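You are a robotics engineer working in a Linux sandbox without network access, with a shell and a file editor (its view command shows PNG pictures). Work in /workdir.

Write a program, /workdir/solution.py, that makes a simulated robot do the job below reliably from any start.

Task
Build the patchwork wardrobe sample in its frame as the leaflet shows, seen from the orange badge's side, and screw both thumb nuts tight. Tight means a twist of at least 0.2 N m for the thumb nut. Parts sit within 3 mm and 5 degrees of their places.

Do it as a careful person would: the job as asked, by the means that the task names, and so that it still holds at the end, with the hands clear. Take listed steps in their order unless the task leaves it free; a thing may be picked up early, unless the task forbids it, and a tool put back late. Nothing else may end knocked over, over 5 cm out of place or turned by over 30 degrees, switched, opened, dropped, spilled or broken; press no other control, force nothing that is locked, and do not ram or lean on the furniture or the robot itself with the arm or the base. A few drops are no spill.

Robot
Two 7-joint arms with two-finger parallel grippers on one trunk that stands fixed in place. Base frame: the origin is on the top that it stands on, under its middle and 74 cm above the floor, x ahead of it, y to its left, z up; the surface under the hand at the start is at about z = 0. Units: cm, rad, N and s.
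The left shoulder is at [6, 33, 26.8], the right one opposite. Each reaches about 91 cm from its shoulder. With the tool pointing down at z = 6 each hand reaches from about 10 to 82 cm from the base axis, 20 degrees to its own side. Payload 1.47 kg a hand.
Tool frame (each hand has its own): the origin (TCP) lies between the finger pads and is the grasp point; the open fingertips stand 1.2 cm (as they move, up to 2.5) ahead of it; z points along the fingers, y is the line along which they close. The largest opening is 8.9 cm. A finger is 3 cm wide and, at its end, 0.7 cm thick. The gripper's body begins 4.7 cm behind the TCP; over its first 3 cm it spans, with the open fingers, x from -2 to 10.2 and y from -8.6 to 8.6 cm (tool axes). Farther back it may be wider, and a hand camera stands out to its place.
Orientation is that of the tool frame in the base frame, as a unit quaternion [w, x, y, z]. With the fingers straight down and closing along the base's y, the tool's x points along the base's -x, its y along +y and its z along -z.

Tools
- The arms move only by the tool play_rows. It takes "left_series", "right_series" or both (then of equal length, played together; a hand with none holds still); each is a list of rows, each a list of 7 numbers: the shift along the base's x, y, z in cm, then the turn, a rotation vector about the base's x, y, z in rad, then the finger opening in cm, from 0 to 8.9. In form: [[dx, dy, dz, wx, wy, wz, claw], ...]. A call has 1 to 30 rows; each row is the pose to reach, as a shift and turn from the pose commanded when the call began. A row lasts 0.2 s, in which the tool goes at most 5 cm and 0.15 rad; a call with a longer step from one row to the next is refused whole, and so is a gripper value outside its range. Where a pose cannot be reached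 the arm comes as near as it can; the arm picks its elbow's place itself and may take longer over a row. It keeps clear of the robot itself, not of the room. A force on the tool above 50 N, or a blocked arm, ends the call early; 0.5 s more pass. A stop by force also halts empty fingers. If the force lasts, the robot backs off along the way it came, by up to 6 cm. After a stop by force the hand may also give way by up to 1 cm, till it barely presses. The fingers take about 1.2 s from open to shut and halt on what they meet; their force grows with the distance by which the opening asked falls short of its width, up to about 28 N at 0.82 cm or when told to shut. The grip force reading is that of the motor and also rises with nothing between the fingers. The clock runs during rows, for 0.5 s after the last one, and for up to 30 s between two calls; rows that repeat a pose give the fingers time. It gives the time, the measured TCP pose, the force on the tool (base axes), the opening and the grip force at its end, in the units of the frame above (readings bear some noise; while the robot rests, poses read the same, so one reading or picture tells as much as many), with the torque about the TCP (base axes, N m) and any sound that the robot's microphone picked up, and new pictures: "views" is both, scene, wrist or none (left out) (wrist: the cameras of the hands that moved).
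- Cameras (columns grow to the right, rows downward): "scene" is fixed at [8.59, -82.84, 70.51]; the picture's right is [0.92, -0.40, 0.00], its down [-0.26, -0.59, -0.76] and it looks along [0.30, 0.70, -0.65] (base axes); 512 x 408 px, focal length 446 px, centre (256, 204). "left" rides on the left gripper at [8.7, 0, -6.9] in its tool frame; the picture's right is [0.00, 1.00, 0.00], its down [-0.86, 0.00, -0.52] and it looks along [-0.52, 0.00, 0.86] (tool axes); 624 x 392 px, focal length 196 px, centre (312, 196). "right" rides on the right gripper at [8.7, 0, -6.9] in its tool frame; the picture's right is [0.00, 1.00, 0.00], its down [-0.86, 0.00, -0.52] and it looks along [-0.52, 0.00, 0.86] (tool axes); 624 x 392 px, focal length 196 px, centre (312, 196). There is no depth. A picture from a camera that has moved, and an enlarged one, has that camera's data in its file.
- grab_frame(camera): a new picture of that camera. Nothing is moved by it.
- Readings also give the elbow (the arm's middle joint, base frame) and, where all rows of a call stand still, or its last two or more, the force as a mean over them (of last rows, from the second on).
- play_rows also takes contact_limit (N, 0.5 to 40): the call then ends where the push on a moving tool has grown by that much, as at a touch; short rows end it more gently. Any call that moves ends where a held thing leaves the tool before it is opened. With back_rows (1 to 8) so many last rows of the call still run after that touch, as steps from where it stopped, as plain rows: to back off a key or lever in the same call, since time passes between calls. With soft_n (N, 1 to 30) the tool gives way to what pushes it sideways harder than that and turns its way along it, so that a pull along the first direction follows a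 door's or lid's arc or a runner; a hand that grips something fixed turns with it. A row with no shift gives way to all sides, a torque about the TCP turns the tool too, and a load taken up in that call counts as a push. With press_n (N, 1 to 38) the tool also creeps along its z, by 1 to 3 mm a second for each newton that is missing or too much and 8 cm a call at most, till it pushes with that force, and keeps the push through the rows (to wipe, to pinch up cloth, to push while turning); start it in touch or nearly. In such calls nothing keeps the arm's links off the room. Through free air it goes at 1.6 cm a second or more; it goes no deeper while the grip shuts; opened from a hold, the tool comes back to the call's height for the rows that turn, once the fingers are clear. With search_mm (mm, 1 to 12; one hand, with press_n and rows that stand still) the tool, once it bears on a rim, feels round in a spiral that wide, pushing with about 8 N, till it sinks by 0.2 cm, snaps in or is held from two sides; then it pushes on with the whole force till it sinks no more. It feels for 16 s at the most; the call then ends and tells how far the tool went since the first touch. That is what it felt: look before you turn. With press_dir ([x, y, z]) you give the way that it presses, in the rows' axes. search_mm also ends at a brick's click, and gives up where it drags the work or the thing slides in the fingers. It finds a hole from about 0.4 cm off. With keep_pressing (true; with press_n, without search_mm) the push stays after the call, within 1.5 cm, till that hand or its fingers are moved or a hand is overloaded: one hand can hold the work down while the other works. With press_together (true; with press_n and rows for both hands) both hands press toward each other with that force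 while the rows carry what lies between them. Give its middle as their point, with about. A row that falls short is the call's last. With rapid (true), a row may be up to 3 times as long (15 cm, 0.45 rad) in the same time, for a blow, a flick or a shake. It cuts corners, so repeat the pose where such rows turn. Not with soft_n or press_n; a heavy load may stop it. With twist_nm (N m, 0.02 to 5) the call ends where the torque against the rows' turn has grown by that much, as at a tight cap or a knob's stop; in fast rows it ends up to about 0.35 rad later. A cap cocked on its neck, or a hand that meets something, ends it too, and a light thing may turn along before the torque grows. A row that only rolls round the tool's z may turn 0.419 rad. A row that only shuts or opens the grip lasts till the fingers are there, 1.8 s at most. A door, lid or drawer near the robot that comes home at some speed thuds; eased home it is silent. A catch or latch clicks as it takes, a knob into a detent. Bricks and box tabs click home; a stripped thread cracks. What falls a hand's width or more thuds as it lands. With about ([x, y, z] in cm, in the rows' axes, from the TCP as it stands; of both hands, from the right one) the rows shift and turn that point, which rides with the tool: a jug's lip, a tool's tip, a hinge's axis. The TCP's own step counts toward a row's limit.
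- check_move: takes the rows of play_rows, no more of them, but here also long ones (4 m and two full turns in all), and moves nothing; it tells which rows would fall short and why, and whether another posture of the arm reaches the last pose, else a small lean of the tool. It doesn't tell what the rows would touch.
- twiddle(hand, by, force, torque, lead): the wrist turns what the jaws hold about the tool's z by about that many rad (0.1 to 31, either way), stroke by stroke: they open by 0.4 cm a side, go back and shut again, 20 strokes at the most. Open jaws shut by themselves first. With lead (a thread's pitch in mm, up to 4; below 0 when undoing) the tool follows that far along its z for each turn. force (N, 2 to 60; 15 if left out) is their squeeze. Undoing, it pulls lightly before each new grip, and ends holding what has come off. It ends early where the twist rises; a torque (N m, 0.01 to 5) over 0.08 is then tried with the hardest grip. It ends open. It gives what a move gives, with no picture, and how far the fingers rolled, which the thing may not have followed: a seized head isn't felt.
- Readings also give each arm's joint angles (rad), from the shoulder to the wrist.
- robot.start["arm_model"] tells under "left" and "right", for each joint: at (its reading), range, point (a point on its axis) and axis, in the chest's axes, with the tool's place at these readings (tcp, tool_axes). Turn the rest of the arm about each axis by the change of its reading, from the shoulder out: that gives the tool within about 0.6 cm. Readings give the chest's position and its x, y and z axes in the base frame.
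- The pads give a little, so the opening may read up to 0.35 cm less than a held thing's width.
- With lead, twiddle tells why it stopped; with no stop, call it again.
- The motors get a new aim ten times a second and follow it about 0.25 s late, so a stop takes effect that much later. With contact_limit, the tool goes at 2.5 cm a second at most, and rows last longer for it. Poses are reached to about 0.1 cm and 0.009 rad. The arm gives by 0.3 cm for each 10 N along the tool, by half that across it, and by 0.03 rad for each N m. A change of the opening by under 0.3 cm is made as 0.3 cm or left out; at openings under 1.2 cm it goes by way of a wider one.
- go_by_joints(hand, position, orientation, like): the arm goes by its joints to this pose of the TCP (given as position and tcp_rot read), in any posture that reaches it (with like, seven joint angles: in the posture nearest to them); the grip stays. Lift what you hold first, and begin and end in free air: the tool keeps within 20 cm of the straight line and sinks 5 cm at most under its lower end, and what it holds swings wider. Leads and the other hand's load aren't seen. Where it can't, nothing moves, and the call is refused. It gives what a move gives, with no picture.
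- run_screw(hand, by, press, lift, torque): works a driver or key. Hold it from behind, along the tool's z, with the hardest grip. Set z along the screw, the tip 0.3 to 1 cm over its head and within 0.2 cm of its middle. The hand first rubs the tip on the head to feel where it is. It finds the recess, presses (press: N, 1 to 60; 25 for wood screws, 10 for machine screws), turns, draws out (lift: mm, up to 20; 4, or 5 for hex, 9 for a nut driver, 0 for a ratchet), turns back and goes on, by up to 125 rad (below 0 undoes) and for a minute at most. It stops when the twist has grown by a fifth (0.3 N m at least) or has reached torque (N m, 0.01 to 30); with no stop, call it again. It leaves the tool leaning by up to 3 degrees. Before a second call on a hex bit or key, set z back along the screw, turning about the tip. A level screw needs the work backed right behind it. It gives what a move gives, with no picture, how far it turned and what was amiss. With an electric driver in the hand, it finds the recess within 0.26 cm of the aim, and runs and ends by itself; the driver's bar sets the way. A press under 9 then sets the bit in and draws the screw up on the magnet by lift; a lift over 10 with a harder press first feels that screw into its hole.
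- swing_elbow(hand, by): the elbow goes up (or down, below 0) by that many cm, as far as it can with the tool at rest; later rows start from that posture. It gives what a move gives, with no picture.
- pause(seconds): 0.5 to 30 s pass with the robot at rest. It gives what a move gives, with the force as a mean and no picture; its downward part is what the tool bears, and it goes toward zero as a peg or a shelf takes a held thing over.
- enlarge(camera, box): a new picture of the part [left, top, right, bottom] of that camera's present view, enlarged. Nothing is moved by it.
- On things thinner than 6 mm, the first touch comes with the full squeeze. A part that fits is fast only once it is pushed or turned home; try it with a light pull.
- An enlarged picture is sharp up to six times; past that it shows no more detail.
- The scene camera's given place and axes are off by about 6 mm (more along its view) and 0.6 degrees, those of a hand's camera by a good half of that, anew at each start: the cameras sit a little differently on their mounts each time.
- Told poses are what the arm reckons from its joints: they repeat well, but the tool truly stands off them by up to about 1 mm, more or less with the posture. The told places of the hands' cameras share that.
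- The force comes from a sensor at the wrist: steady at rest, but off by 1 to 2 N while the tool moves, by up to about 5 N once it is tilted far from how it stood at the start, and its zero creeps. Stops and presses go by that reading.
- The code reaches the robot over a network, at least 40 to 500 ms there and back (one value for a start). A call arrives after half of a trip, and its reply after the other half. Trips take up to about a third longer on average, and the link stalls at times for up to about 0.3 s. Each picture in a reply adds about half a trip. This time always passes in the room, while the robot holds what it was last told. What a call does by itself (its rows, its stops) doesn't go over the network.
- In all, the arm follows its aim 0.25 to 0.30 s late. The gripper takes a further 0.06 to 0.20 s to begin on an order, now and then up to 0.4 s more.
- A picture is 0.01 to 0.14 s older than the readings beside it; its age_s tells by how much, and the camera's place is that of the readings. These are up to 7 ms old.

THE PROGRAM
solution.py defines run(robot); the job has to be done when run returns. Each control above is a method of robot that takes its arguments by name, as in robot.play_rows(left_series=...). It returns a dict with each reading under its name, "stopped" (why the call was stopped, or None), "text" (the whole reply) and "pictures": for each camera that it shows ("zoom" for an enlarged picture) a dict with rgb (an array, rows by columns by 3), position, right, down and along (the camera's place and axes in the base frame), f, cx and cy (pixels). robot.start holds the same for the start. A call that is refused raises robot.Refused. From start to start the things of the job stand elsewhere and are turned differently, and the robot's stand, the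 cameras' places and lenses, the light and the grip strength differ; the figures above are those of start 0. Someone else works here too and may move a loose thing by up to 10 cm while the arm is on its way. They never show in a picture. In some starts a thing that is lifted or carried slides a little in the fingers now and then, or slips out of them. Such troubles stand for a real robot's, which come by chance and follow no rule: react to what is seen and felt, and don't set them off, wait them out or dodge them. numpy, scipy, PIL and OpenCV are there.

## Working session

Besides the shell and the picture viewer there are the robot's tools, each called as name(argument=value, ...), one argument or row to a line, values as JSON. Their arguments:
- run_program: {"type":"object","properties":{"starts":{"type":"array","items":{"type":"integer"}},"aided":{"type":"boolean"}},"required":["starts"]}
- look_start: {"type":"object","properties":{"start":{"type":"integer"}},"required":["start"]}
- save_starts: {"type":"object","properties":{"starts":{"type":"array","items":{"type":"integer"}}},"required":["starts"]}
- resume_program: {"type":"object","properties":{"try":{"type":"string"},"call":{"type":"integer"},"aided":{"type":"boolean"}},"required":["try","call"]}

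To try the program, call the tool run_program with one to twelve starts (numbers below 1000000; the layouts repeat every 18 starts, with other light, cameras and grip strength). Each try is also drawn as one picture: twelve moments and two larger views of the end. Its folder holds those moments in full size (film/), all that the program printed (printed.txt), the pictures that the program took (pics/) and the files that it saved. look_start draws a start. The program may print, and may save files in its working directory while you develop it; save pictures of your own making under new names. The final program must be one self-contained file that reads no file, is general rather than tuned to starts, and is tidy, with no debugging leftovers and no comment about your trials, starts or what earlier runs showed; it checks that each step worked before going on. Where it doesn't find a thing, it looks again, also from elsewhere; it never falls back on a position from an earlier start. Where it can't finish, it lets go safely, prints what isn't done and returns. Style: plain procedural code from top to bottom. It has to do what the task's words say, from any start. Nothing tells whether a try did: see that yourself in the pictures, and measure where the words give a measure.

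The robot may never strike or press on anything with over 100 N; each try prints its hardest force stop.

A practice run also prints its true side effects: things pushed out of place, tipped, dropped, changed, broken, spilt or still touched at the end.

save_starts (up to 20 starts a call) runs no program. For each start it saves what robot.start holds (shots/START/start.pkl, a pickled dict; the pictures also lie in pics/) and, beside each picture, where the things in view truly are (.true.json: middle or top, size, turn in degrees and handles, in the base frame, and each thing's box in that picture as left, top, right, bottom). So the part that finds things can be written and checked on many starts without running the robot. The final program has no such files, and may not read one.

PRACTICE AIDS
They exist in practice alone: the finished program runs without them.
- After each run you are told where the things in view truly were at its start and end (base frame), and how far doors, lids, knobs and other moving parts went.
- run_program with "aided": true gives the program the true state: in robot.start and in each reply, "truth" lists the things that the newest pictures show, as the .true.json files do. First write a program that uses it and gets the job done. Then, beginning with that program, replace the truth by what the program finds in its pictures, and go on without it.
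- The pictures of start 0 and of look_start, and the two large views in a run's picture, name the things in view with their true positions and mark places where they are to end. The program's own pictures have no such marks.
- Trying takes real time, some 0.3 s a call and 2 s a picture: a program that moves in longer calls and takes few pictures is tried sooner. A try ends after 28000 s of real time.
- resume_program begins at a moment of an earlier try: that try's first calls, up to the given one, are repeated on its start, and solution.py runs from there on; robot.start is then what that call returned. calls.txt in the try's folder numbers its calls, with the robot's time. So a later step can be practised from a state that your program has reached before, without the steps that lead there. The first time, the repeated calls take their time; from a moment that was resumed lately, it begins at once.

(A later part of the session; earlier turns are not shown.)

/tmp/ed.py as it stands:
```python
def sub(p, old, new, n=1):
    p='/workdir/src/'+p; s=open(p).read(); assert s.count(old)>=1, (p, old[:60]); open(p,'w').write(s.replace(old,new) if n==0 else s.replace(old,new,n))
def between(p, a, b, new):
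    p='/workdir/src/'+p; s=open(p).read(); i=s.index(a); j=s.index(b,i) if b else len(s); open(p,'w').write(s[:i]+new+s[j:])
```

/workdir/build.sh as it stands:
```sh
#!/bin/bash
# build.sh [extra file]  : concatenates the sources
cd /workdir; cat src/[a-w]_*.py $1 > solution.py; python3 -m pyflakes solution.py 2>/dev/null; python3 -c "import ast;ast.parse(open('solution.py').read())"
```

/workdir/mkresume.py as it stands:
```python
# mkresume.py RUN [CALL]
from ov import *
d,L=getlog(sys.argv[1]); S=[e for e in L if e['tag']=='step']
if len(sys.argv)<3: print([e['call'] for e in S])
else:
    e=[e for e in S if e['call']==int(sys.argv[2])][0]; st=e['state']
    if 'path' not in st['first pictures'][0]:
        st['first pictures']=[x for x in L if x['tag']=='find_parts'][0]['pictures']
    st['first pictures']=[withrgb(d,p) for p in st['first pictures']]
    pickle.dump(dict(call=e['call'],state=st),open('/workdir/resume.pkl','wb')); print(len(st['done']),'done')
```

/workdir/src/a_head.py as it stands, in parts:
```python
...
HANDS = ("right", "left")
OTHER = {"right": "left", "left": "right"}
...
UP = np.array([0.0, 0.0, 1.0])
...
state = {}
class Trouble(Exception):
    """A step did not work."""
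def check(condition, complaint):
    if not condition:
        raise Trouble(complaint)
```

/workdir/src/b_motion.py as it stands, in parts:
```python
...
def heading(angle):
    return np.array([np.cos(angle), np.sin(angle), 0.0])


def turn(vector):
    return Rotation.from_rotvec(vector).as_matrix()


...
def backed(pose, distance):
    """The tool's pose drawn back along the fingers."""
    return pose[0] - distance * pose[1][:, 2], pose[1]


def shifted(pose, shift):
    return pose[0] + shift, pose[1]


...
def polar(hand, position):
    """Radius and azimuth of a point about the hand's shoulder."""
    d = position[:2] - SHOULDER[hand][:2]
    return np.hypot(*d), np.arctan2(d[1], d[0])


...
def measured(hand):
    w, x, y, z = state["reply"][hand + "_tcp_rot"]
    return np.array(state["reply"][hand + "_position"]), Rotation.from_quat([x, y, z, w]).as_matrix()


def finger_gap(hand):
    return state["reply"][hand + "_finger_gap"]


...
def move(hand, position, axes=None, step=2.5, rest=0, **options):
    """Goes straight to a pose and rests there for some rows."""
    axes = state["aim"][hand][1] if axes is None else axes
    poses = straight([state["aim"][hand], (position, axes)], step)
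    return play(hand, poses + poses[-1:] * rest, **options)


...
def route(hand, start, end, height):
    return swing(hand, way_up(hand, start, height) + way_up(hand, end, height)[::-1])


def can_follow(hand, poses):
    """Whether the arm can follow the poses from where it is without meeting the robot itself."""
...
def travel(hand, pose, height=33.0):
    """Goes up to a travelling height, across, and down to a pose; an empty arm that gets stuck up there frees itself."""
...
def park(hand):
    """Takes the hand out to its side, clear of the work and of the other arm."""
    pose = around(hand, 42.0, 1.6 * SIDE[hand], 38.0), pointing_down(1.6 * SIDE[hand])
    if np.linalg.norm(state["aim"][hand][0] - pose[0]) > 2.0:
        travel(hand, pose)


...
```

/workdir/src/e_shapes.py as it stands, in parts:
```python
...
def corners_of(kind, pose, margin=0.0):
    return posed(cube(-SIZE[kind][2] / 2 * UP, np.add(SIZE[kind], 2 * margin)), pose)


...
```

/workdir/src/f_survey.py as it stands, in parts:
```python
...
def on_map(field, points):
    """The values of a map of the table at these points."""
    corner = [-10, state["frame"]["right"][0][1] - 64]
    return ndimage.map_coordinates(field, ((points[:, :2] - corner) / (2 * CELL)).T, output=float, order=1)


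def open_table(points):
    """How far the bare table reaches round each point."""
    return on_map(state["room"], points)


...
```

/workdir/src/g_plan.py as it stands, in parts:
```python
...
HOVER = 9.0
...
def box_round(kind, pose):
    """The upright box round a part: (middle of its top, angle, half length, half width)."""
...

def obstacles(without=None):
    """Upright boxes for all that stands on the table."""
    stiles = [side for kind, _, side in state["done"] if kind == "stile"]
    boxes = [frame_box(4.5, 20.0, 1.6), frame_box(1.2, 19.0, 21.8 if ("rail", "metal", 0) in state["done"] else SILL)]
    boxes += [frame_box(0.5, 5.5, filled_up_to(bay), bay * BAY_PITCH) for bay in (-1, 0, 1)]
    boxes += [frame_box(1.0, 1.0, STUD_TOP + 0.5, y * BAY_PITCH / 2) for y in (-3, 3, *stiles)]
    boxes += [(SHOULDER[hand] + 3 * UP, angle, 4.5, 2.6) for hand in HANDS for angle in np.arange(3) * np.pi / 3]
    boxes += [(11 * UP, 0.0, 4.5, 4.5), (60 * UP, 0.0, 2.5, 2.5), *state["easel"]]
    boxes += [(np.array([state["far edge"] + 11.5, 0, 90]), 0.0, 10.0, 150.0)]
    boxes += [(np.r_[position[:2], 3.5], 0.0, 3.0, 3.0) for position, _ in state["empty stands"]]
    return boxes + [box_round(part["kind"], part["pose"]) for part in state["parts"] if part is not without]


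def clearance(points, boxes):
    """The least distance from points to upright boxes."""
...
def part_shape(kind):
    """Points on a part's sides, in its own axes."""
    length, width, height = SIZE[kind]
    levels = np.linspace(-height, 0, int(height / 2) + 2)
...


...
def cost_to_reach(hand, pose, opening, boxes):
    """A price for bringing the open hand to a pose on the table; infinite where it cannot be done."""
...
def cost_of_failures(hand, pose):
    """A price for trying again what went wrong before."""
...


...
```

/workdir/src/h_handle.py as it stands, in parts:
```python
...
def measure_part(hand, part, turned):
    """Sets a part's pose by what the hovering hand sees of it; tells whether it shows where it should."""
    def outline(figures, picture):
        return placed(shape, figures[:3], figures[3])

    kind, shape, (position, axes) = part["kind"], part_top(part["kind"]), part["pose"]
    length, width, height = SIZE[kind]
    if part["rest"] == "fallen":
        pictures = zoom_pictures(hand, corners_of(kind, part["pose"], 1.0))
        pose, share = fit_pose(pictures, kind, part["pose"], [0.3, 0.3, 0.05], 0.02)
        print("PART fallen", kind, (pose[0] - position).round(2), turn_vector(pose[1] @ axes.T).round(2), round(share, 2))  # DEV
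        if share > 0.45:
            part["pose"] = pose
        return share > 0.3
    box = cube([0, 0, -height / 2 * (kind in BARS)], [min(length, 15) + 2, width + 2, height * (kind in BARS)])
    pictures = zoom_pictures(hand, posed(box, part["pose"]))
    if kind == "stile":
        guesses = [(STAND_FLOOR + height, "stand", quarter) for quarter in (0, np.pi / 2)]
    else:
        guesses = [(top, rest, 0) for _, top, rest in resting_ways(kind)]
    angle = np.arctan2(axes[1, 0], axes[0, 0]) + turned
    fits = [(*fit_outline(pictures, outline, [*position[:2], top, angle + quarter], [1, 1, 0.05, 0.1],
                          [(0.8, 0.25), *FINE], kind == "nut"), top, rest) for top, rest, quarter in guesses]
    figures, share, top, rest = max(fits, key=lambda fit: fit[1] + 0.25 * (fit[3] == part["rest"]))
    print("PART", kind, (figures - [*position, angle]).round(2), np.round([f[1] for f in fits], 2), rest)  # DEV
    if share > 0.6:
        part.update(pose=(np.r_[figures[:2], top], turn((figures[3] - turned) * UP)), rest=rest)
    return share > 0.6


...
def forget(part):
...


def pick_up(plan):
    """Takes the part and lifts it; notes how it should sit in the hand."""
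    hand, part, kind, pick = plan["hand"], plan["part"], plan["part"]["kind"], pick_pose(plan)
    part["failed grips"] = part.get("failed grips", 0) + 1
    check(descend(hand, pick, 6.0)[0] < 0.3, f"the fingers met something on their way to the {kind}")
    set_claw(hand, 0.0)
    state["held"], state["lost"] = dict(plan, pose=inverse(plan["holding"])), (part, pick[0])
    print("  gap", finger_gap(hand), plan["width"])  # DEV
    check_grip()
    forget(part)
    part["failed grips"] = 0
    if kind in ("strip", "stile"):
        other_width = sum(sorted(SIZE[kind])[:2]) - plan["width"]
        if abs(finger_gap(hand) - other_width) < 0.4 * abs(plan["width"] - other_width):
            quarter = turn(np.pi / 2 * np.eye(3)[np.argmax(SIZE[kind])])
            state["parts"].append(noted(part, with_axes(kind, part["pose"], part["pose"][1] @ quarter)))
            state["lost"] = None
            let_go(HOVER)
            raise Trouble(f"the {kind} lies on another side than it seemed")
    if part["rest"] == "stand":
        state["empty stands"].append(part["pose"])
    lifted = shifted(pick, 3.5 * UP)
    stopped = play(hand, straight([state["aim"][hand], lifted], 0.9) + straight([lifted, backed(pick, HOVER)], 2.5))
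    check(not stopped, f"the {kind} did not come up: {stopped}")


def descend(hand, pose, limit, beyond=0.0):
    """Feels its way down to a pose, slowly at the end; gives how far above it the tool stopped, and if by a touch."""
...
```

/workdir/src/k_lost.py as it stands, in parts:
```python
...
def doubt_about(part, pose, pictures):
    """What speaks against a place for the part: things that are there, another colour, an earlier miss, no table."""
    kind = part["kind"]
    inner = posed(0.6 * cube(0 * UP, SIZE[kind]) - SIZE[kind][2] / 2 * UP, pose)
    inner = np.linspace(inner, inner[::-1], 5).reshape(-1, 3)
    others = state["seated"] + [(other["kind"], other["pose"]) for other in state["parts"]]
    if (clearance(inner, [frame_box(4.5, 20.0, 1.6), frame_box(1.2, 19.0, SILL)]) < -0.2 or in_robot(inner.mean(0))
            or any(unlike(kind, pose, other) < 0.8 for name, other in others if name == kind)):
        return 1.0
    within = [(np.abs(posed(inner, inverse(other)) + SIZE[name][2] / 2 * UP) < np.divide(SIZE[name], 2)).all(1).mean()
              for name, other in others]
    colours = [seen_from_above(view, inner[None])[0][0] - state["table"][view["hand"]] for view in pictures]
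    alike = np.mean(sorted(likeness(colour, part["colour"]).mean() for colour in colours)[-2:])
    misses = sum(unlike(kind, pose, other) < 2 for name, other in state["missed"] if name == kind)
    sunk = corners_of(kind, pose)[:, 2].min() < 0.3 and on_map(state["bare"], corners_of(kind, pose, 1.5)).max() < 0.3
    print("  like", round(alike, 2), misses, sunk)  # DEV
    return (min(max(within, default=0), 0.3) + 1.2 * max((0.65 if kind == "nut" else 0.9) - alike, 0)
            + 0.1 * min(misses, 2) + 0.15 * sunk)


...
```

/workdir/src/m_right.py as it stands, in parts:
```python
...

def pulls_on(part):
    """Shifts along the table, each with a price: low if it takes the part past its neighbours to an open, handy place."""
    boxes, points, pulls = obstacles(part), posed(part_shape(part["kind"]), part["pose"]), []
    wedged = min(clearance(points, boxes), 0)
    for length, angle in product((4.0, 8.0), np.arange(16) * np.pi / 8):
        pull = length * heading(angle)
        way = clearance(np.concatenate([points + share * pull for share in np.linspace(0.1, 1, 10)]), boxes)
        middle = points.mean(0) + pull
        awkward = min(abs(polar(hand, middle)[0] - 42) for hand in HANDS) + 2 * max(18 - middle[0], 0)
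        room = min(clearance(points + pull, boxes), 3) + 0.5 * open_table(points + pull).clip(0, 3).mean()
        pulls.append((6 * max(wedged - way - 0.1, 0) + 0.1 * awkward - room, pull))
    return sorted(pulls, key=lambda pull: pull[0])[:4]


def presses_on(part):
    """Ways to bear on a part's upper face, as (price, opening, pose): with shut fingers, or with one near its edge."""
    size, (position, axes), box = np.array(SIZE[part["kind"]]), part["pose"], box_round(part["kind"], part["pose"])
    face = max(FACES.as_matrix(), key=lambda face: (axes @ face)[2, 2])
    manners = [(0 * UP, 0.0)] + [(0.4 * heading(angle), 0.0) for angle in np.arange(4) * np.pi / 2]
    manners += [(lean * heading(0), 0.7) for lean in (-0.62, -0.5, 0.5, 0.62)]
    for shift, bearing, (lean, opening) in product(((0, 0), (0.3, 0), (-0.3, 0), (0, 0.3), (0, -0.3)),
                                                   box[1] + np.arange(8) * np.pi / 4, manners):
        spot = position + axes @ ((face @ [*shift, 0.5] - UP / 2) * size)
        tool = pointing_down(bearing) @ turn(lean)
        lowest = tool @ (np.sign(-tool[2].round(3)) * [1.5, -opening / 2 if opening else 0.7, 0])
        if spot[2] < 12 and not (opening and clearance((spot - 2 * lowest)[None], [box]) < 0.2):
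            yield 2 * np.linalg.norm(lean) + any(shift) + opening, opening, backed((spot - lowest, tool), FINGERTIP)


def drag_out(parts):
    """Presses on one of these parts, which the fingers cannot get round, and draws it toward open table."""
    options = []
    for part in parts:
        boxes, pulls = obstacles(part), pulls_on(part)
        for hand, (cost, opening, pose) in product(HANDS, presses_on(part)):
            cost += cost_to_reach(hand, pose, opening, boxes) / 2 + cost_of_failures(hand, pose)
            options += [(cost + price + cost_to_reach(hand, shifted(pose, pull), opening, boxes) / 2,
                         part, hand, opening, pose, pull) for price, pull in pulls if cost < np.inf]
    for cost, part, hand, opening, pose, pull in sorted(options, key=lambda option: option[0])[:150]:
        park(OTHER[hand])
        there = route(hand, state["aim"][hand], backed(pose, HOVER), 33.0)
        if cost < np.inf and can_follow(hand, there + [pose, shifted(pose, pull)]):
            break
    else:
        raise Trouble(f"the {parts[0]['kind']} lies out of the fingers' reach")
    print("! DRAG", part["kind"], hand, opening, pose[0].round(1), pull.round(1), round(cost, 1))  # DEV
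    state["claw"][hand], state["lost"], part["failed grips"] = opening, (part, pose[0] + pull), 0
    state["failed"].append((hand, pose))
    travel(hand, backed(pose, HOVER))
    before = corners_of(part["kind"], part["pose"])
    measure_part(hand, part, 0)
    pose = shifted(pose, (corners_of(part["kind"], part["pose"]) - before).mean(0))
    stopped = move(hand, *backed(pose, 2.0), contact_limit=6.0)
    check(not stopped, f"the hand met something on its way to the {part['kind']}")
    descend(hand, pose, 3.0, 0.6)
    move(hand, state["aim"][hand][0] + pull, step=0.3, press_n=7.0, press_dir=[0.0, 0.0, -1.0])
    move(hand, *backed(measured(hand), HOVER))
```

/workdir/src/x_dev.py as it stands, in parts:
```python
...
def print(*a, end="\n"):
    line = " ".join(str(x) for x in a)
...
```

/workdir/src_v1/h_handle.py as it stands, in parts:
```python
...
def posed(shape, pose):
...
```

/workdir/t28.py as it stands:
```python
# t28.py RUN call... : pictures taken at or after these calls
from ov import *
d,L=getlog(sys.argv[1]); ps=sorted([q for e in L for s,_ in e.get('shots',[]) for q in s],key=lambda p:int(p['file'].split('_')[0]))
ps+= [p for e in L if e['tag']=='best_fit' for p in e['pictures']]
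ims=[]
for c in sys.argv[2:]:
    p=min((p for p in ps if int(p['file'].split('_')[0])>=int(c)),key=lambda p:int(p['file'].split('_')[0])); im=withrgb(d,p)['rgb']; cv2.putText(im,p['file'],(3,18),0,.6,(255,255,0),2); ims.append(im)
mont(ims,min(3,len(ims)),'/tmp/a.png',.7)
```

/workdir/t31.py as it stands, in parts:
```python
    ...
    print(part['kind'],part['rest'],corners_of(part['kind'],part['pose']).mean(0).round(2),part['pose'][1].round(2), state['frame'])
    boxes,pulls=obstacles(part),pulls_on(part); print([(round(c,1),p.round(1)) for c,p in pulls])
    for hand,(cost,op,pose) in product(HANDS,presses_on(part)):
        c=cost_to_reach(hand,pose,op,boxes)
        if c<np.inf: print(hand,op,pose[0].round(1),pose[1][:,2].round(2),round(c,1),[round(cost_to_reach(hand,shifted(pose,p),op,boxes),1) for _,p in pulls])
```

```bash
cd /workdir; cat ed.py; python3 - <<'E'
from ed import *
sub('src/k_lost.py','''    sunk = corners_of(kind, pose)[:, 2].min() < 0.3 and on_map(state["bare"], corners_of(kind, pose, 1.5)).max() < 0.3
    print("  like", round(alike, 2), misses, sunk)  # DEV
    return (min(max(within, default=0), 0.3) + 1.2 * max((0.65 if kind == "nut" else 0.9) - alike, 0)
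            + 0.1 * min(misses, 2) + 0.15 * sunk)
''','''    print("  like", round(alike, 2), misses)  # DEV
    off_colour = max((0.65 if kind == "nut" else 0.9) - alike, 0)
    return min(max(within, default=0), 0.3) + 1.2 * off_colour + 0.1 * min(misses, 2)
''')
sub('src/k_lost.py','another colour, an earlier miss, no table."""','another colour, an earlier miss."""')
sub('src/g_plan.py','''def obstacles(without=None):
    """Upright boxes for all that stands on the table."""''','''def obstacles(*without):
    """Upright boxes for all that stands on the table, but for these parts."""''')
sub('src/g_plan.py','''    return boxes + [box_round(part["kind"], part["pose"]) for part in state["parts"] if part is not without]''',
'''    return boxes + [box_round(part["kind"], part["pose"]) for part in state["parts"] if not among(part, without)]''')
sub('src/g_plan.py','''def obstacles(''','''def among(part, parts):
    return any(part is other for other in parts)


def obstacles(''')
sub('src/h_handle.py','''    print("  gap", finger_gap(hand), plan["width"])  # DEV
''','''    print("  gap", finger_gap(hand), plan["width"])  # DEV
    if finger_gap(hand) < 0.4:
        state["missed"].append((kind, part["pose"]))
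''')
between('src/m_right.py','def pulls_on(','def presses_on(','''def pulls_on(part):
    """The best drags, as (price, shift, overshoot, parts shoved); cheap ones end at an open, handy place.

    Loose parts in the way are shoved on by the overshoot, from which the part comes back to lie clear of them.
    """
    points, pulls = posed(part_shape(part["kind"]), part["pose"]), []
    landed = points - points[:, 2].min() * UP
    loose = [other for other in state["parts"] if other is not part and other["rest"] in ("table", "fallen")]
    fixed = obstacles(part, *loose)
    wedged = min(clearance(points, fixed), 0)
    for length, angle, further in product((3.0, 5.0, 8.0), np.arange(16) * np.pi / 8, (0.0, 3.0)):
        pull, way = length * heading(angle), np.linspace(0.1, 1, 10)[:, None, None] * (length + further) * heading(angle)
        swept = (points + way).reshape(-1, 3)
        shoved = [other for other in loose if clearance(swept * [1, 1, 0], [box_round(other["kind"], other["pose"])]) < 0.1]
        if bool(shoved) == bool(further):
            middle = points.mean(0) + pull
            awkward = min(abs(polar(hand, middle)[0] - 42) for hand in HANDS) + 2 * max(18 - middle[0], 0)
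            room = min(clearance(landed + pull, obstacles(part, *shoved)), 3)
            room += 0.5 * open_table(landed + pull).clip(0, 3).mean()
            price = 6 * max(wedged - clearance(swept, fixed) - 0.1, 0) + 0.1 * awkward + 0.2 * length * len(shoved) - room
            pulls.append((price, pull, further * heading(angle), shoved))
    return sorted(pulls, key=lambda pull: pull[0])[:5]


''')
between('src/m_right.py','def drag_out(',None,'''def drag_out(parts):
    """Presses on one of these parts, which the fingers cannot get round, and draws it toward open table."""
    options = []
    for part in parts:
        boxes, pulls = obstacles(part), pulls_on(part)
        for hand, (cost, opening, pose) in product(HANDS, presses_on(part)):
            cost += cost_to_reach(hand, pose, opening, boxes) / 2 + cost_of_failures(hand, pose)
            for price, pull, overshoot, shoved in pulls if cost < np.inf else []:
                price += cost_to_reach(hand, shifted(pose, pull + overshoot), opening, obstacles(part, *shoved)) / 2
                options.append((cost + price, part, hand, opening, pose, pull, overshoot, shoved))
    for cost, part, hand, opening, pose, pull, overshoot, shoved in sorted(options, key=lambda option: option[0])[:150]:
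        park(OTHER[hand])
        there = route(hand, state["aim"][hand], backed(pose, HOVER), 33.0)
        if cost < np.inf and can_follow(hand, there + [pose, shifted(pose, pull + overshoot)]):
            break
    else:
        raise Trouble(f"the {parts[0]['kind']} lies out of the fingers' reach")
    print("! DRAG", part["kind"], hand, opening, pose[0].round(1), pull.round(1), round(cost, 1), [p["kind"] for p in shoved])  # DEV
    state["claw"][hand], state["lost"], part["failed grips"] = opening, (part, pose[0] + pull), 0
    state["failed"].append((hand, pose))
    travel(hand, backed(pose, HOVER))
    before = corners_of(part["kind"], part["pose"])
    measure_part(hand, part, 0)
    pose = shifted(pose, (corners_of(part["kind"], part["pose"]) - before).mean(0))
    stopped = move(hand, *backed(pose, 2.0), contact_limit=6.0)
    check(not stopped, f"the hand met something on its way to the {part['kind']}")
    descend(hand, pose, 3.0, 0.6)
    for other in shoved:
        forget(other)
        state["surveyed"] = False
    for shift in (pull + overshoot, -overshoot) if shoved else (pull,):
        stopped = move(hand, state["aim"][hand][0] + shift, step=0.4, press_n=7.0, press_dir=[0.0, 0.0, -1.0], contact_limit=20.0)
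        print("!  pulled", measured(hand)[0], state["reply"][hand + "_wrist_force"], stopped)  # DEV
        print(state["reply"]["text"][:700])  # DEV
    move(hand, *backed(measured(hand), HOVER))


''')
sub('t31.py',"print([(round(c,1),p.round(1)) for c,p in pulls])","print([(round(float(c),1),p.round(1),[q['kind'] for q in s]) for c,p,_,s in pulls])")
sub('t31.py',"[round(cost_to_reach(hand,shifted(pose,p),op,boxes),1) for _,p in pulls]","[round(float(cost_to_reach(hand,shifted(pose,p+o),op,obstacles(part,*s))),1) for _,p,o,s in pulls]")
E
./build.sh src/x_dev.py; cat tdev.py | head -20; for a in "040_start176 728" "040_start176 809" "040_start189 1921" "040_start181 407" "039_start176 1025"; do python3 t31.py $a | cut -c1-260 | sed -n '2,3p;6,8p'; done
```

```text
def sub(p, old, new, n=1):
    p='/workdir/src/'+p; s=open(p).read(); assert s.count(old)>=1, (p, old[:60]); open(p,'w').write(s.replace(old,new) if n==0 else s.replace(old,new,n))
def between(p, a, b, new):
    p='/workdir/src/'+p; s=open(p).read(); i=s.index(a); j=s.index(b,i) if b else len(s); open(p,'w').write(s[:i]+new+s[j:])
import sys,time,glob,numpy as np
np.set_printoptions(suppress=True,linewidth=200)
from ds import *
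for f in sorted(glob.glob('/workdir/src/[a-w]_*.py')): exec(compile(open(f).read(),f,'exec'))
def draw(p,ends,k=1,col=(0,255,0),im=None):
    if im is None: im=cv2.resize(p['rgb'].copy(),None,fx=k,fy=k,interpolation=cv2.INTER_CUBIC)
    for e in ends:
        m=e.mean(0); e=m+(e-m)*0.6
        uv=np.clip((e*k-0.5)*16,-1e6,1e6).astype(int); cv2.line(im,tuple(uv[0]),tuple(uv[1]),col,1,cv2.LINE_AA,4)
    return im
def truth(s):
    T={}
    for f in glob.glob(f'/workdir/shots/{s%18}/pics/*.true.json'):
        for t in json.load(open(f))['things']: T[(t['name'],*t['centre'])]=t
    return list(T.values())
728
tall fallen [35.42 11.56  2.01] [[-0.02 -0.08  1.  ]
[(np.float64(-0.4), array([-5.7, -5.7,  0. ])), (np.float64(-0.2), array([-0., -8.,  0.])), (np.float64(-0.2), array([-7.4, -3.1,  0. ])), (np.float64(-0.0), array([-3.1, -7.4,  0. ]))]
right 0.0 [35.4 11.6  5. ] [ 0.  0. -1.] 2.0 [np.float64(0.8), inf, np.float64(0.6), np.float64(0.8)]
right 0.0 [35.1 11.6  5.1] [ 0.39  0.01 -0.92] 1.0 [np.float64(0.8), np.float64(1.0), np.float64(0.5), np.float64(0.8)]
809
tall fallen [32.73  8.86  1.66] [[-0.    0.32 -0.95]
[(np.float64(-0.0), array([-0., -8.,  0.])), (np.float64(0.4), array([-1.5, -3.7,  0. ])), (np.float64(0.4), array([-0., -4.,  0.])), (np.float64(1.0), array([0., 4., 0.]))]
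right 0.0 [32.9  8.8  4.6] [ 0.  0. -1.] 1.2 [np.float64(1.0), np.float64(1.2), np.float64(1.2), np.float64(1.2)]
right 0.0 [32.6  8.8  4.7] [ 0.39 -0.   -0.92] 1.1 [np.float64(0.7), np.float64(1.2), np.float64(0.9), np.float64(1.2)]
1921
low fallen [ 24.21 -11.3    0.52] [[-0. -0.  1.]
[(np.float64(-0.3), array([0., 8., 0.])), (np.float64(-0.1), array([0., 4., 0.])), (np.float64(0.5), array([-0., -4.,  0.])), (np.float64(1.4), array([-0., -8.,  0.]))]
right 0.0 [ 23.9 -11.3   3.6] [ 0.39  0.   -0.92] 3.0 [np.float64(2.4), np.float64(2.6), inf, inf]
right 0.0 [ 24.5 -11.6   3.9] [ 0.28 -0.27 -0.92] 3.9 [np.float64(3.9), np.float64(3.9), np.float64(4.1), np.float64(4.4)]
407
medium fallen [29.64 12.13  1.98] [[-0.22  0.06  0.97]
[(np.float64(-1.3), array([-7.4, -3.1,  0. ])), (np.float64(-1.2), array([-5.7, -5.7,  0. ])), (np.float64(-0.8), array([-3.1, -7.4,  0. ])), (np.float64(-0.2), array([-0., -8.,  0.]))]
right 0.0 [30.  12.   5.4] [ 0.38 -0.09 -0.92] 0.8 [inf, np.float64(0.7), inf, inf]
right 0.0 [29.3 12.2  5. ] [ 0.38 -0.09 -0.92] 0.8 [inf, np.float64(1.1), np.float64(0.8), np.float64(0.8)]
1025
strip fallen [38.64 10.83  2.14] [[ 0.04 -1.    0.01]
[(np.float64(-0.8), array([-4.,  0.,  0.])), (np.float64(-0.6), array([-5.7, -5.7,  0. ])), (np.float64(-0.5), array([-3.7, -1.5,  0. ])), (np.float64(-0.3), array([-3.7,  1.5,  0. ]))]
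right 0.7 [36.6 10.9  4.6] [ 0.58 -0.02 -0.81] 4.5 [np.float64(1.1), np.float64(1.6), np.float64(0.8), np.float64(1.0)]
right 0.7 [36.8 10.9  4.8] [ 0.48 -0.02 -0.88] 5.7 [np.float64(1.1), np.float64(1.3), np.float64(0.8), np.float64(1.0)]Traceback (most recent call last):
  File "<stdin>", line 2, in <module>
  File "/workdir/ed.py", line 2, in sub
    p='/workdir/src/'+p; s=open(p).read(); assert s.count(old)>=1, (p, old[:60]); open(p,'w').write(s.replace(old,new) if n==0 else s.replace(old,new,n))
                           ~~~~^^^
FileNotFoundError: [Errno 2] No such file or directory: '/workdir/src/src/k_lost.py'
```

```bash
cd /workdir; python3 - <<'E'
from ed import *
sub('k_lost.py','''    sunk = corners_of(kind, pose)[:, 2].min() < 0.3 and on_map(state["bare"], corners_of(kind, pose, 1.5)).max() < 0.3
    print("  like", round(alike, 2), misses, sunk)  # DEV
    return (min(max(within, default=0), 0.3) + 1.2 * max((0.65 if kind == "nut" else 0.9) - alike, 0)
            + 0.1 * min(misses, 2) + 0.15 * sunk)
''','''    print("  like", round(alike, 2), misses)  # DEV
    off_colour = max((0.65 if kind == "nut" else 0.9) - alike, 0)
    return min(max(within, default=0), 0.3) + 1.2 * off_colour + 0.1 * min(misses, 2)
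''')
sub('k_lost.py','another colour, an earlier miss, no table."""','another colour, an earlier miss."""')
sub('g_plan.py','''def obstacles(without=None):
    """Upright boxes for all that stands on the table."""''','''def obstacles(*without):
    """Upright boxes for all that stands on the table, but for these parts."""''')
sub('g_plan.py','''    return boxes + [box_round(part["kind"], part["pose"]) for part in state["parts"] if part is not without]''',
'''    parts = [part for part in state["parts"] if all(part is not other for other in without)]
    return boxes + [box_round(part["kind"], part["pose"]) for part in parts]''')
sub('h_handle.py','''    print("  gap", finger_gap(hand), plan["width"])  # DEV
''','''    print("  gap", finger_gap(hand), plan["width"])  # DEV
    if finger_gap(hand) < 0.4:
        state["missed"].append((kind, part["pose"]))
''')
between('m_right.py','def pulls_on(','def presses_on(','''def pulls_on(part):
    """The best drags, as (price, shift, overshoot, parts shoved); cheap ones end at an open, handy place.

    Loose parts in the way are shoved on by the overshoot, from which the part comes back to lie clear of them.
    """
    points, pulls = posed(part_shape(part["kind"]), part["pose"]), []
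    landed = points - points[:, 2].min() * UP
    loose = [other for other in state["parts"] if other is not part and other["rest"] in ("table", "fallen")]
    fixed = obstacles(part, *loose)
    wedged = min(clearance(points, fixed), 0)
    for length, angle, further in product((3.0, 5.0, 8.0), np.arange(16) * np.pi / 8, (0.0, 3.0)):
        pull, overshoot = length * heading(angle), further * heading(angle)
        swept = np.concatenate([points + share * (pull + overshoot) for share in np.linspace(0.1, 1, 10)])
        shoved = [other for other in loose
                  if clearance(swept * [1, 1, 0], [box_round(other["kind"], other["pose"])]) < 0.1]
        if bool(shoved) == bool(further):
            middle = points.mean(0) + pull
            awkward = min(abs(polar(hand, middle)[0] - 42) for hand in HANDS) + 2 * max(18 - middle[0], 0)
            room = min(clearance(landed + pull, obstacles(part, *shoved)), 3)
            room += 0.5 * open_table(landed + pull).clip(0, 3).mean()
            jam = max(wedged - clearance(swept, fixed) - 0.1, 0)
            pulls.append((6 * jam + 0.1 * awkward + 0.2 * length * len(shoved) - room, pull, overshoot, shoved))
    return sorted(pulls, key=lambda pull: pull[0])[:5]


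''')
between('m_right.py','def drag_out(',None,'''def drag_out(parts):
    """Presses on one of these parts, which the fingers cannot get round, and draws it toward open table."""
    options = []
    for part in parts:
        boxes, pulls = obstacles(part), pulls_on(part)
        for hand, (cost, opening, pose) in product(HANDS, presses_on(part)):
            cost += cost_to_reach(hand, pose, opening, boxes) / 2 + cost_of_failures(hand, pose)
            for price, pull, overshoot, shoved in pulls if cost < np.inf else []:
                price += cost_to_reach(hand, shifted(pose, pull + overshoot), opening, obstacles(part, *shoved)) / 2
                options.append((cost + price, part, hand, opening, pose, pull, overshoot, shoved))
    for cost, part, hand, opening, pose, pull, overshoot, shoved in sorted(options, key=lambda option: option[0])[:150]:
        park(OTHER[hand])
        there = route(hand, state["aim"][hand], backed(pose, HOVER), 33.0)
        if cost < np.inf and can_follow(hand, there + [pose, shifted(pose, pull + overshoot)]):
            break
    else:
        raise Trouble(f"the {parts[0]['kind']} lies out of the fingers' reach")
    print("! DRAG", part["kind"], hand, opening, pose[0].round(1), pull.round(1), round(cost, 1), [p["kind"] for p in shoved])  # DEV
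    state["claw"][hand], state["lost"], part["failed grips"] = opening, (part, pose[0] + pull), 0
    state["failed"].append((hand, pose))
    travel(hand, backed(pose, HOVER))
    before = corners_of(part["kind"], part["pose"])
    measure_part(hand, part, 0)
    pose = shifted(pose, (corners_of(part["kind"], part["pose"]) - before).mean(0))
    stopped = move(hand, *backed(pose, 2.0), contact_limit=6.0)
    check(not stopped, f"the hand met something on its way to the {part['kind']}")
    descend(hand, pose, 3.0, 0.6)
    for other in shoved:
        forget(other)
        state["surveyed"] = False
    for shift in (pull + overshoot, -overshoot) if shoved else (pull,):
        stopped = move(hand, state["aim"][hand][0] + shift, step=0.4, press_n=7.0, press_dir=[0.0, 0.0, -1.0], contact_limit=20.0)
        print("!  pulled", measured(hand)[0], state["reply"][hand + "_wrist_force"], stopped)  # DEV
        print(state["reply"]["text"][:700])  # DEV
    move(hand, *backed(measured(hand), HOVER))


''')
sub('../t31.py',"print([(round(c,1),p.round(1)) for c,p in pulls])","print([(round(float(c),1),p.round(1)[:2].tolist(),[q['kind'] for q in s]) for c,p,_,s in pulls])")
sub('../t31.py',"[round(cost_to_reach(hand,shifted(pose,p),op,boxes),1) for _,p in pulls]","[round(float(cost_to_reach(hand,shifted(pose,p+o),op,obstacles(part,*s))),1) for _,p,o,s in pulls]")
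E
./build.sh src/x_dev.py; for a in "040_start176 728" "040_start176 809" "040_start189 1921" "040_start181 407" "039_start176 1025"; do python3 t31.py $a | cut -c1-260 | sed -n '2,3p;6,7p'; done
```

```text
728
tall fallen [35.42 11.56  2.01] [[-0.02 -0.08  1.  ]
[(0.4, [-5.7, -5.7], ['rail', 'strip']), (0.5, [-5.0, 0.0], ['rail', 'strip']), (0.6, [-7.4, 3.1], ['rail', 'strip']), (0.7, [-4.6, -1.9], ['rail', 'strip']), (0.8, [-3.5, -3.5], ['rail'])]
right 0.0 [35.4 11.6  5. ] [ 0.  0. -1.] 2.0 [0.3, 0.3, 0.3, 0.3, 0.3]
809
tall fallen [32.73  8.86  1.66] [[-0.    0.32 -0.95]
[(-1.7, [-3.1, -7.4], ['rail']), (-1.3, [-3.0, 0.0], ['rail', 'strip']), (-1.2, [-3.5, -3.5], ['rail', 'strip']), (-1.2, [-2.8, -1.1], ['rail', 'strip']), (-0.9, [-2.8, 1.1], ['rail', 'strip'])]
right 0.0 [32.9  8.8  4.6] [ 0.  0. -1.] 1.2 [0.3, 0.3, 0.3, 0.3, 0.3]
1921
low fallen [ 24.21 -11.3    0.52] [[-0. -0.  1.]
[(-2.4, [-4.6, 1.9], ['rail']), (-2.4, [-5.0, 0.0], ['rail']), (-2.3, [-5.7, 5.7], ['rail']), (-2.2, [-3.5, 3.5], ['rail']), (-2.2, [-2.8, 1.1], ['rail'])]
right 0.0 [ 23.9 -11.3   3.6] [ 0.39  0.   -0.92] 3.0 [1.4, inf, inf, inf, 1.1]
407
medium fallen [29.64 12.13  1.98] [[-0.22  0.06  0.97]
[(-2.3, [-5.7, -5.7], ['rail']), (-1.1, [-7.4, -3.1], ['rail']), (-0.7, [-5.0, 0.0], ['rail', 'low']), (-0.3, [-8.0, 0.0], ['rail', 'low']), (-0.3, [-3.5, -3.5], ['rail'])]
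right 0.0 [30.  12.   5.4] [ 0.38 -0.09 -0.92] 0.8 [inf, inf, inf, inf, 0.7]
1025
strip fallen [38.64 10.83  2.14] [[ 0.04 -1.    0.01]
[(-1.2, [-4.6, -1.9], []), (-0.9, [-5.7, -5.7], ['rail']), (-0.8, [-7.4, -3.1], ['rail']), (-0.7, [-8.0, 0.0], ['rail']), (-0.6, [-5.0, 0.0], ['rail'])]
right 0.7 [36.6 10.9  4.6] [ 0.58 -0.02 -0.81] 4.5 [1.5, 2.8, inf, inf, inf]
```

```bash
cd /workdir; python3 - <<'E'
from ed import *
sub('m_right.py','''            room = min(clearance(landed + pull, obstacles(part, *shoved)), 3)
''','''            gaps = [further * abs(np.sin(angle - box_round(other["kind"], other["pose"])[1])) for other in shoved]
            room = min(clearance(landed + pull, obstacles(part, *shoved)), 3, *gaps)
''')
E
./build.sh src/x_dev.py; for a in "040_start176 728" "040_start176 809" "040_start189 1921" "040_start181 407" "039_start176 1025"; do python3 t31.py $a | cut -c1-260 | sed -n '6p;8p'|grep "^\["; done; python3 mkresume.py 040_start176 728
```

```text
[(0.5, [-5.0, 0.0], ['rail', 'strip']), (0.7, [-4.6, -1.9], ['rail', 'strip']), (0.8, [-3.5, -3.5], ['rail']), (1.0, [-4.6, 1.9], ['rail', 'strip']), (1.1, [-5.7, -5.7], ['rail', 'strip'])]
[(-1.3, [-3.0, 0.0], ['rail', 'strip']), (-1.2, [-2.8, -1.1], ['rail', 'strip']), (-0.9, [-2.8, 1.1], ['rail', 'strip']), (-0.5, [-2.1, -2.1], ['rail', 'strip']), (-0.3, [-4.6, 1.9], ['rail', 'strip'])]
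[(-2.4, [-5.0, 0.0], ['rail']), (-2.2, [-4.6, 1.9], ['rail']), (-2.1, [-3.0, 0.0], ['rail']), (-1.9, [-2.8, 1.1], ['rail']), (-1.7, [-4.6, -1.9], ['rail'])]
[(-1.5, [-5.7, -5.7], ['rail']), (-1.1, [-7.4, -3.1], ['rail']), (-0.3, [-3.5, -3.5], ['rail']), (0.2, [-3.1, -7.4], ['rail']), (0.5, [-2.8, -1.1], ['rail'])]
[(-1.2, [-4.6, -1.9], []), (-0.7, [-5.7, -5.7], ['rail']), (-0.6, [-8.0, 0.0], ['rail']), (-0.6, [-5.0, 0.0], ['rail']), (-0.5, [-5.7, -5.7], [])]
4 done
```

resume_program(
  try="040_start176",
  call=728,
)

```text
start 176: the program ran to its end; ended at 3132 s after 993 calls; force stops 0; side effects: none; picture: runs/041_start176/film.png
truly, at the start (base frame, cm): grooved stile middle [42.4, 41.0, 10.6], turned -97.0 degrees; grooved stile middle [40.4, -47.8, 10.6], turned -101.0 degrees; tall panel middle [42.8, 29.0, 4.0], turned -87.0 degrees; trim strip middle [23.9, 15.0, 0.6], turned -80.0 degrees; medium panel middle [22.7, -31.8, 2.8], turned -89.0 degrees; trim strip middle [18.4, 1.7, 0.6], turned 52.0 degrees; low panel middle [44.5, -34.1, 1.4], turned 41.0 degrees; medium panel middle [38.0, 28.7, 2.8], turned -87.0 degrees; trim strip middle [14.5, -22.3, 0.6], turned 24.0 degrees; tall panel middle [32.3, -31.6, 4.0], turned -89.0 degrees; trim strip middle [52.3, -2.4, 0.6], turned 90.0 degrees; low panel middle [30.4, 46.5, 1.4], turned 176.0 degrees; medium panel middle [33.2, 28.5, 2.8], turned -87.0 degrees; trim strip middle [14.4, 12.3, 0.6], turned -40.0 degrees; low panel middle [17.8, 43.0, 1.4], turned 89.0 degrees; tall panel middle [27.5, -31.7, 4.0], turned -89.0 degrees
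truly, at the end (base frame, cm): grooved stile middle [40.5, 5.0, 11.6], turned -90.0 degrees; grooved stile middle [40.5, -6.9, 11.6], turned -90.0 degrees; tall panel middle [40.5, 11.0, 7.4], turned -90.0 degrees; trim strip middle [40.5, -12.9, 9.0], turned -90.0 degrees; medium panel middle [40.5, 11.0, 14.2], turned -90.0 degrees; trim strip middle [40.5, 11.0, 11.4], turned 90.0 degrees; low panel middle [40.5, 11.0, 19.0], turned 90.0 degrees; medium panel middle [40.6, -1.0, 6.2], turned -90.0 degrees; trim strip middle [40.6, -12.9, 13.0], turned 90.0 degrees; tall panel middle [40.5, -0.9, 13.0], turned -90.0 degrees; trim strip middle [40.5, -0.9, 17.0], turned 90.0 degrees; low panel middle [40.6, -0.9, 19.0], turned 90.0 degrees; medium panel middle [40.5, -12.9, 6.2], turned 90.0 degrees; low panel middle [40.5, -12.9, 11.0], turned 90.0 degrees; tall panel middle [40.5, -12.9, 17.0], turned -90.0 degrees; top rail middle [40.5, -1.0, 21.2], turned -90.0 degrees
[730] ! DRAG tall right 0.0 [35.4 11.6  5. ] [-5.  0.  0.] 1.5 ['rail', 'strip']
[737] !  pulled [27.05 11.64  4.26] [-0.3, 0.6, 4.0] the arm fell short
[738] !  pulled [29.99 11.71  4.57] [-3.2, -0.4, 8.9] None
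[810] ! SEARCH tall [29.8 12.   1.3] [-0.01 -0.97  0.24] 0.84 0.0
[873] !PLAN ('tall', 'dark', 1) right [33.  11.5  2.1] 4.7 hand_over 1363.1
[888] ! OVER tall [-0.08 -0.06 -0.03] [-0.01  0.   -0.  ] [0.96 0.65 0.56 0.45 0.39]
[912] Mishap: the tall is not where it was seen
[984] ! SEARCH tall [23.1 -8.1  3.4] [0. 0. 1.] 0.93 0.1
[1170] Mishap: the low was stopped on its way: stopped in row 3 (right hand): the held thing left the tool;
[1242] ! SEARCH low [ 32.4 -12.8   0.5] [ 0.  1. -0.] 0.93 0.0
[1245] ! DRAG low left 0.0 [ 32.4 -12.8   3.5] [-7.4  3.1  0. ] -1.6 ['rail']
[1252] !  pulled [22.62 -8.85  3.46] [2.9, 1.0, 6.2] None
[1253] !  pulled [25.26 -9.96  3.45] [0.5, 2.2, 6.9] None
[1332] ! SEARCH low [ 25.  -10.    0.5] [0. 1. 0.] 0.75 0.0
[1391] !PLAN ('low', 'brown', -1) left [23.7 -9.3  0.5] 1.8 hand_over 2252.4
[1407] ! OVER low [0.02 0.03 0.08] [ 0.03 -0.03  0.  ] [0.83 0.55 0.69 0.53 0.37]
[1721] Done: the wardrobe is built and both nuts are tight.
```

```bash
cd /workdir; grep -v -E "CANNOT|ELBOW|like" runs/041_start176/dev.txt | awk -F'[][]' '$2>=885 && $2<=1000' | cut -c1-160; grep -A12 "\[737\] ! " runs/041_start176/dev.txt | cut -c1-300; python3 t28.py 041_start176 909 911 986
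```

```text
[888] ! OVER tall [-0.08 -0.06 -0.03] [-0.01  0.   -0.  ] [0.96 0.65 0.56 0.45 0.39]
[891]   over None [0.3, 0.1, -0.5] [0.5, 0.1, -0.3] 0.99
[899] HELD tall [-0.063  0.067 -0.017  0.001 -0.008  0.003] 0.98 0.98
[901]   down -0.01 [ 0.01 -0.01] [0.5, 0.7, 0.0] stopped in row 15 (left hand): the force on the tool changed by as muc
[905] UNWIND left [0.956, -0.157, 0.211, 1.656, 0.035, 1.637, -0.03] None
[907] PLAN ('tall', 'dark', 1) left [23.  -8.   6.8] 1.2 set_in 1438.5
[910] PART tall [ 0.02 -0.06 -0.01 -0.  ] [0.81 0.77] table
[912] PART tall [ 0.   -0.02  0.02  0.  ] [0.58 0.65] table
[912] Mishap: the tall is not where it was seen
[974] UNWIND left [-0.234, -0.183, -0.578, 1.651, -0.099, 1.646, 0.091] None
[984] ! SEARCH tall [23.1 -8.1  3.4] [0. 0. 1.] 0.93 0.1
[988] PLAN ('tall', 'dark', 1) right [23.1 -8.1  6.8] 1.5 set_in 1553.5
[993] PART tall [-0.26  0.11 -0.05 -0.  ] [0.84 0.81] table
[995] PART tall [ 0.07 -0.1   0.03  0.01] [0.72 0.65] table
[997]   down -0.03 [-0.02 -0.  ] [0.7, 0.2, 0.4] None
[998]   gap 0.99 1.0
[737] !  pulled [27.05 11.64  4.26] [-0.3, 0.6, 4.0] the arm fell short
[737] time: 1187.0
left_position: [4.75, 74.95, 38.03]
left_tcp_rot: [-0.002, 0.698, 0.716, 0.001]
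left_wrist_force: [1.0, 0.7, -0.7]
left_torque: [-0.11, 0.16, 0.02]
left_finger_gap: 2.39
left_grasp_force: 0.1
left_joint angles: [-0.75, -0.262, -0.719, 1.801, -0.175, 1.536, 0.15]
left_elbow: [0.92, 33.0, 56.08]
right_position: [27.05, 11.64, 4.26]
right_tcp_rot: [0.001, 0.374, 0.928, 0.0]
right_wrist_force: [-0.3, 0.6, 4.0]
```

View /tmp/a.png

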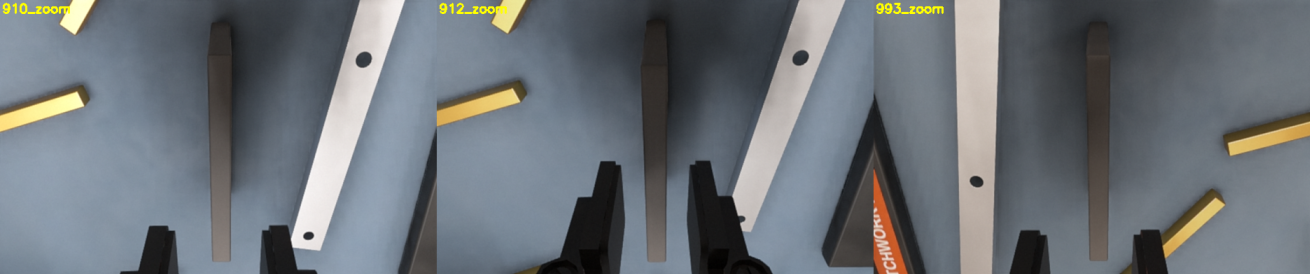

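```bash
cd /workdir; python3 - <<'E'
from ed import *
sub('h_handle.py','''        part.update(pose=(np.r_[figures[:2], top], turn((figures[3] - turned) * UP)), rest=rest)
    return share > 0.6
''','''        part.update(pose=(np.r_[figures[:2], top], turn((figures[3] - turned) * UP)), rest=rest)
    return share > (0.45 if np.linalg.norm(figures[:2] - position[:2]) < 0.15 else 0.6)
''')
sub('m_right.py','''        print(state["reply"]["text"][:700])  # DEV
''','')
E
./build.sh src/x_dev.py; python3 mkresume.py 040_start181 407
```

```text
4 done
```

resume_program(
  try="040_start181",
  call=407,
)

```text
start 181: the program ran to its end; ended at 3482 s after 1521 calls; force stops 0; side effects: none; picture: runs/042_start181/film.png
truly, at the start (base frame, cm): grooved stile middle [42.0, 41.2, 10.6], turned -85.0 degrees; grooved stile middle [23.4, -45.0, 10.6], turned -89.0 degrees; tall panel middle [33.8, 26.3, 4.0], turned -98.0 degrees; medium panel middle [21.2, -34.1, 2.8], turned -96.0 degrees; trim strip middle [8.8, 20.9, 0.6], turned -103.0 degrees; low panel middle [36.1, -42.2, 1.4], turned 89.0 degrees; medium panel middle [29.1, 27.0, 2.8], turned -98.0 degrees; trim strip middle [0.7, -16.5, 0.6], turned 7.0 degrees; tall panel middle [30.8, -35.1, 4.0], turned -96.0 degrees; trim strip middle [12.9, 4.5, 0.6], turned 114.0 degrees; low panel middle [18.7, 17.6, 1.4], turned 170.0 degrees; medium panel middle [24.3, 27.6, 2.8], turned -98.0 degrees; trim strip middle [21.3, -16.5, 0.6], turned 64.0 degrees; low panel middle [25.9, 53.5, 1.4], turned 43.0 degrees; trim strip middle [46.3, -9.1, 0.6], turned 67.0 degrees; tall panel middle [26.0, -34.6, 4.0], turned -96.0 degrees
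truly, at the end (base frame, cm): grooved stile middle [35.5, 5.0, 11.6], turned -90.0 degrees; grooved stile middle [35.5, -7.0, 11.6], turned -90.0 degrees; tall panel middle [35.5, 10.9, 7.4], turned 90.0 degrees; medium panel middle [35.5, 11.0, 14.2], turned 90.0 degrees; low panel middle [35.5, 11.0, 19.0], turned 90.0 degrees; medium panel middle [35.5, -1.0, 6.2], turned -90.0 degrees; trim strip middle [35.5, -13.0, 13.0], turned -90.0 degrees; tall panel middle [30.8, -35.1, 4.0], turned -96.0 degrees; low panel middle [35.5, -1.0, 19.0], turned 90.0 degrees; medium panel middle [35.5, -12.9, 6.2], turned -90.0 degrees; trim strip middle [35.5, -12.9, 9.0], turned 90.0 degrees; low panel middle [35.5, -13.0, 11.0], turned 90.0 degrees; trim strip middle [35.5, 11.0, 11.4], turned -90.0 degrees; tall panel middle [35.5, -1.0, 13.0], turned -90.0 degrees; top rail middle [27.6, -2.1, 0.7], turned -89.0 degrees; thumb nut middle [17.8, 44.5, 0.9], turned 156.0 degrees
[408] ! DRAG medium right 0.0 [29.6 12.1  5. ] [-5.7 -5.7  0. ] -0.6 ['rail']
[414] !  pulled [21.74  4.29  4.01] [-0.5, -0.2, 7.4] the arm fell short
[415] !  pulled [23.37  5.82  4.13] [-0.1, -0.6, 3.6] stopped in row 8 (right hand): the force on the tool
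[483] ! SEARCH medium [24.3  6.9  1.3] [-0.05 -0.97  0.24] 0.88 0.0
[540] SURVEY missing [('tall', 'red')] [('nut', 0.35), ('medium', 0.58), ('rail', 0.57)]
[610] ! SEARCH tall [35.2 -1.3  4.9] [ 0.   -0.01  1.  ] 0.69 1.0
[610] The tall was not found again.
[611] !PLAN ('medium', 'white', -1) right [26.4  6.5  1.8] 3.5 hand_over 1115.6
[625] ! OVER medium [-0.01  0.06 -0.01] [-0.01 -0.01 -0.  ] [0.98 0.59 0.7  0.38 0.45]
[993] Mishap: no part for the next step is at hand
[1052] SURVEY missing [('tall', 'red')] [('nut', 0.38), ('nut', 0.35), ('rail', 0.57)]
[1111] The tall was not found again.
[1111] Mishap: no part for the next step is at hand
[1169] SURVEY missing [('tall', 'red')] [('nut', 0.38), ('nut', 0.35), ('rail', 0.57)]
[1228] The tall was not found again.
[1228] Mishap: no part for the next step is at hand
[1286] SURVEY missing [('tall', 'red')] [('nut', 0.38), ('nut', 0.35), ('rail', 0.57)]
[1345] The tall was not found again.
[1345] Mishap: no part for the next step is at hand
[1403] SURVEY missing [('tall', 'red')] [('nut', 0.38), ('nut', 0.35), ('rail', 0.57)]
[1461] The tall was not found again.
[1461] Mishap: no part for the next step is at hand
[1519] SURVEY missing [('tall', 'red')] [('nut', 0.38), ('nut', 0.35), ('rail', 0.57)]
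[1577] The tall was not found again.
...
[1809] The tall was not found again.
[1809] Mishap: no part for the next step is at hand
[1868] SURVEY missing [('tall', 'red')] [('nut', 0.38), ('nut', 0.35), ('rail', 0.57)]
[1925] The tall was not found again.
[1925] Mishap: no part for the next step is at hand
[1928] Not done: red tall (right), metal rail (middle), black nut (left), black nut (right)
```

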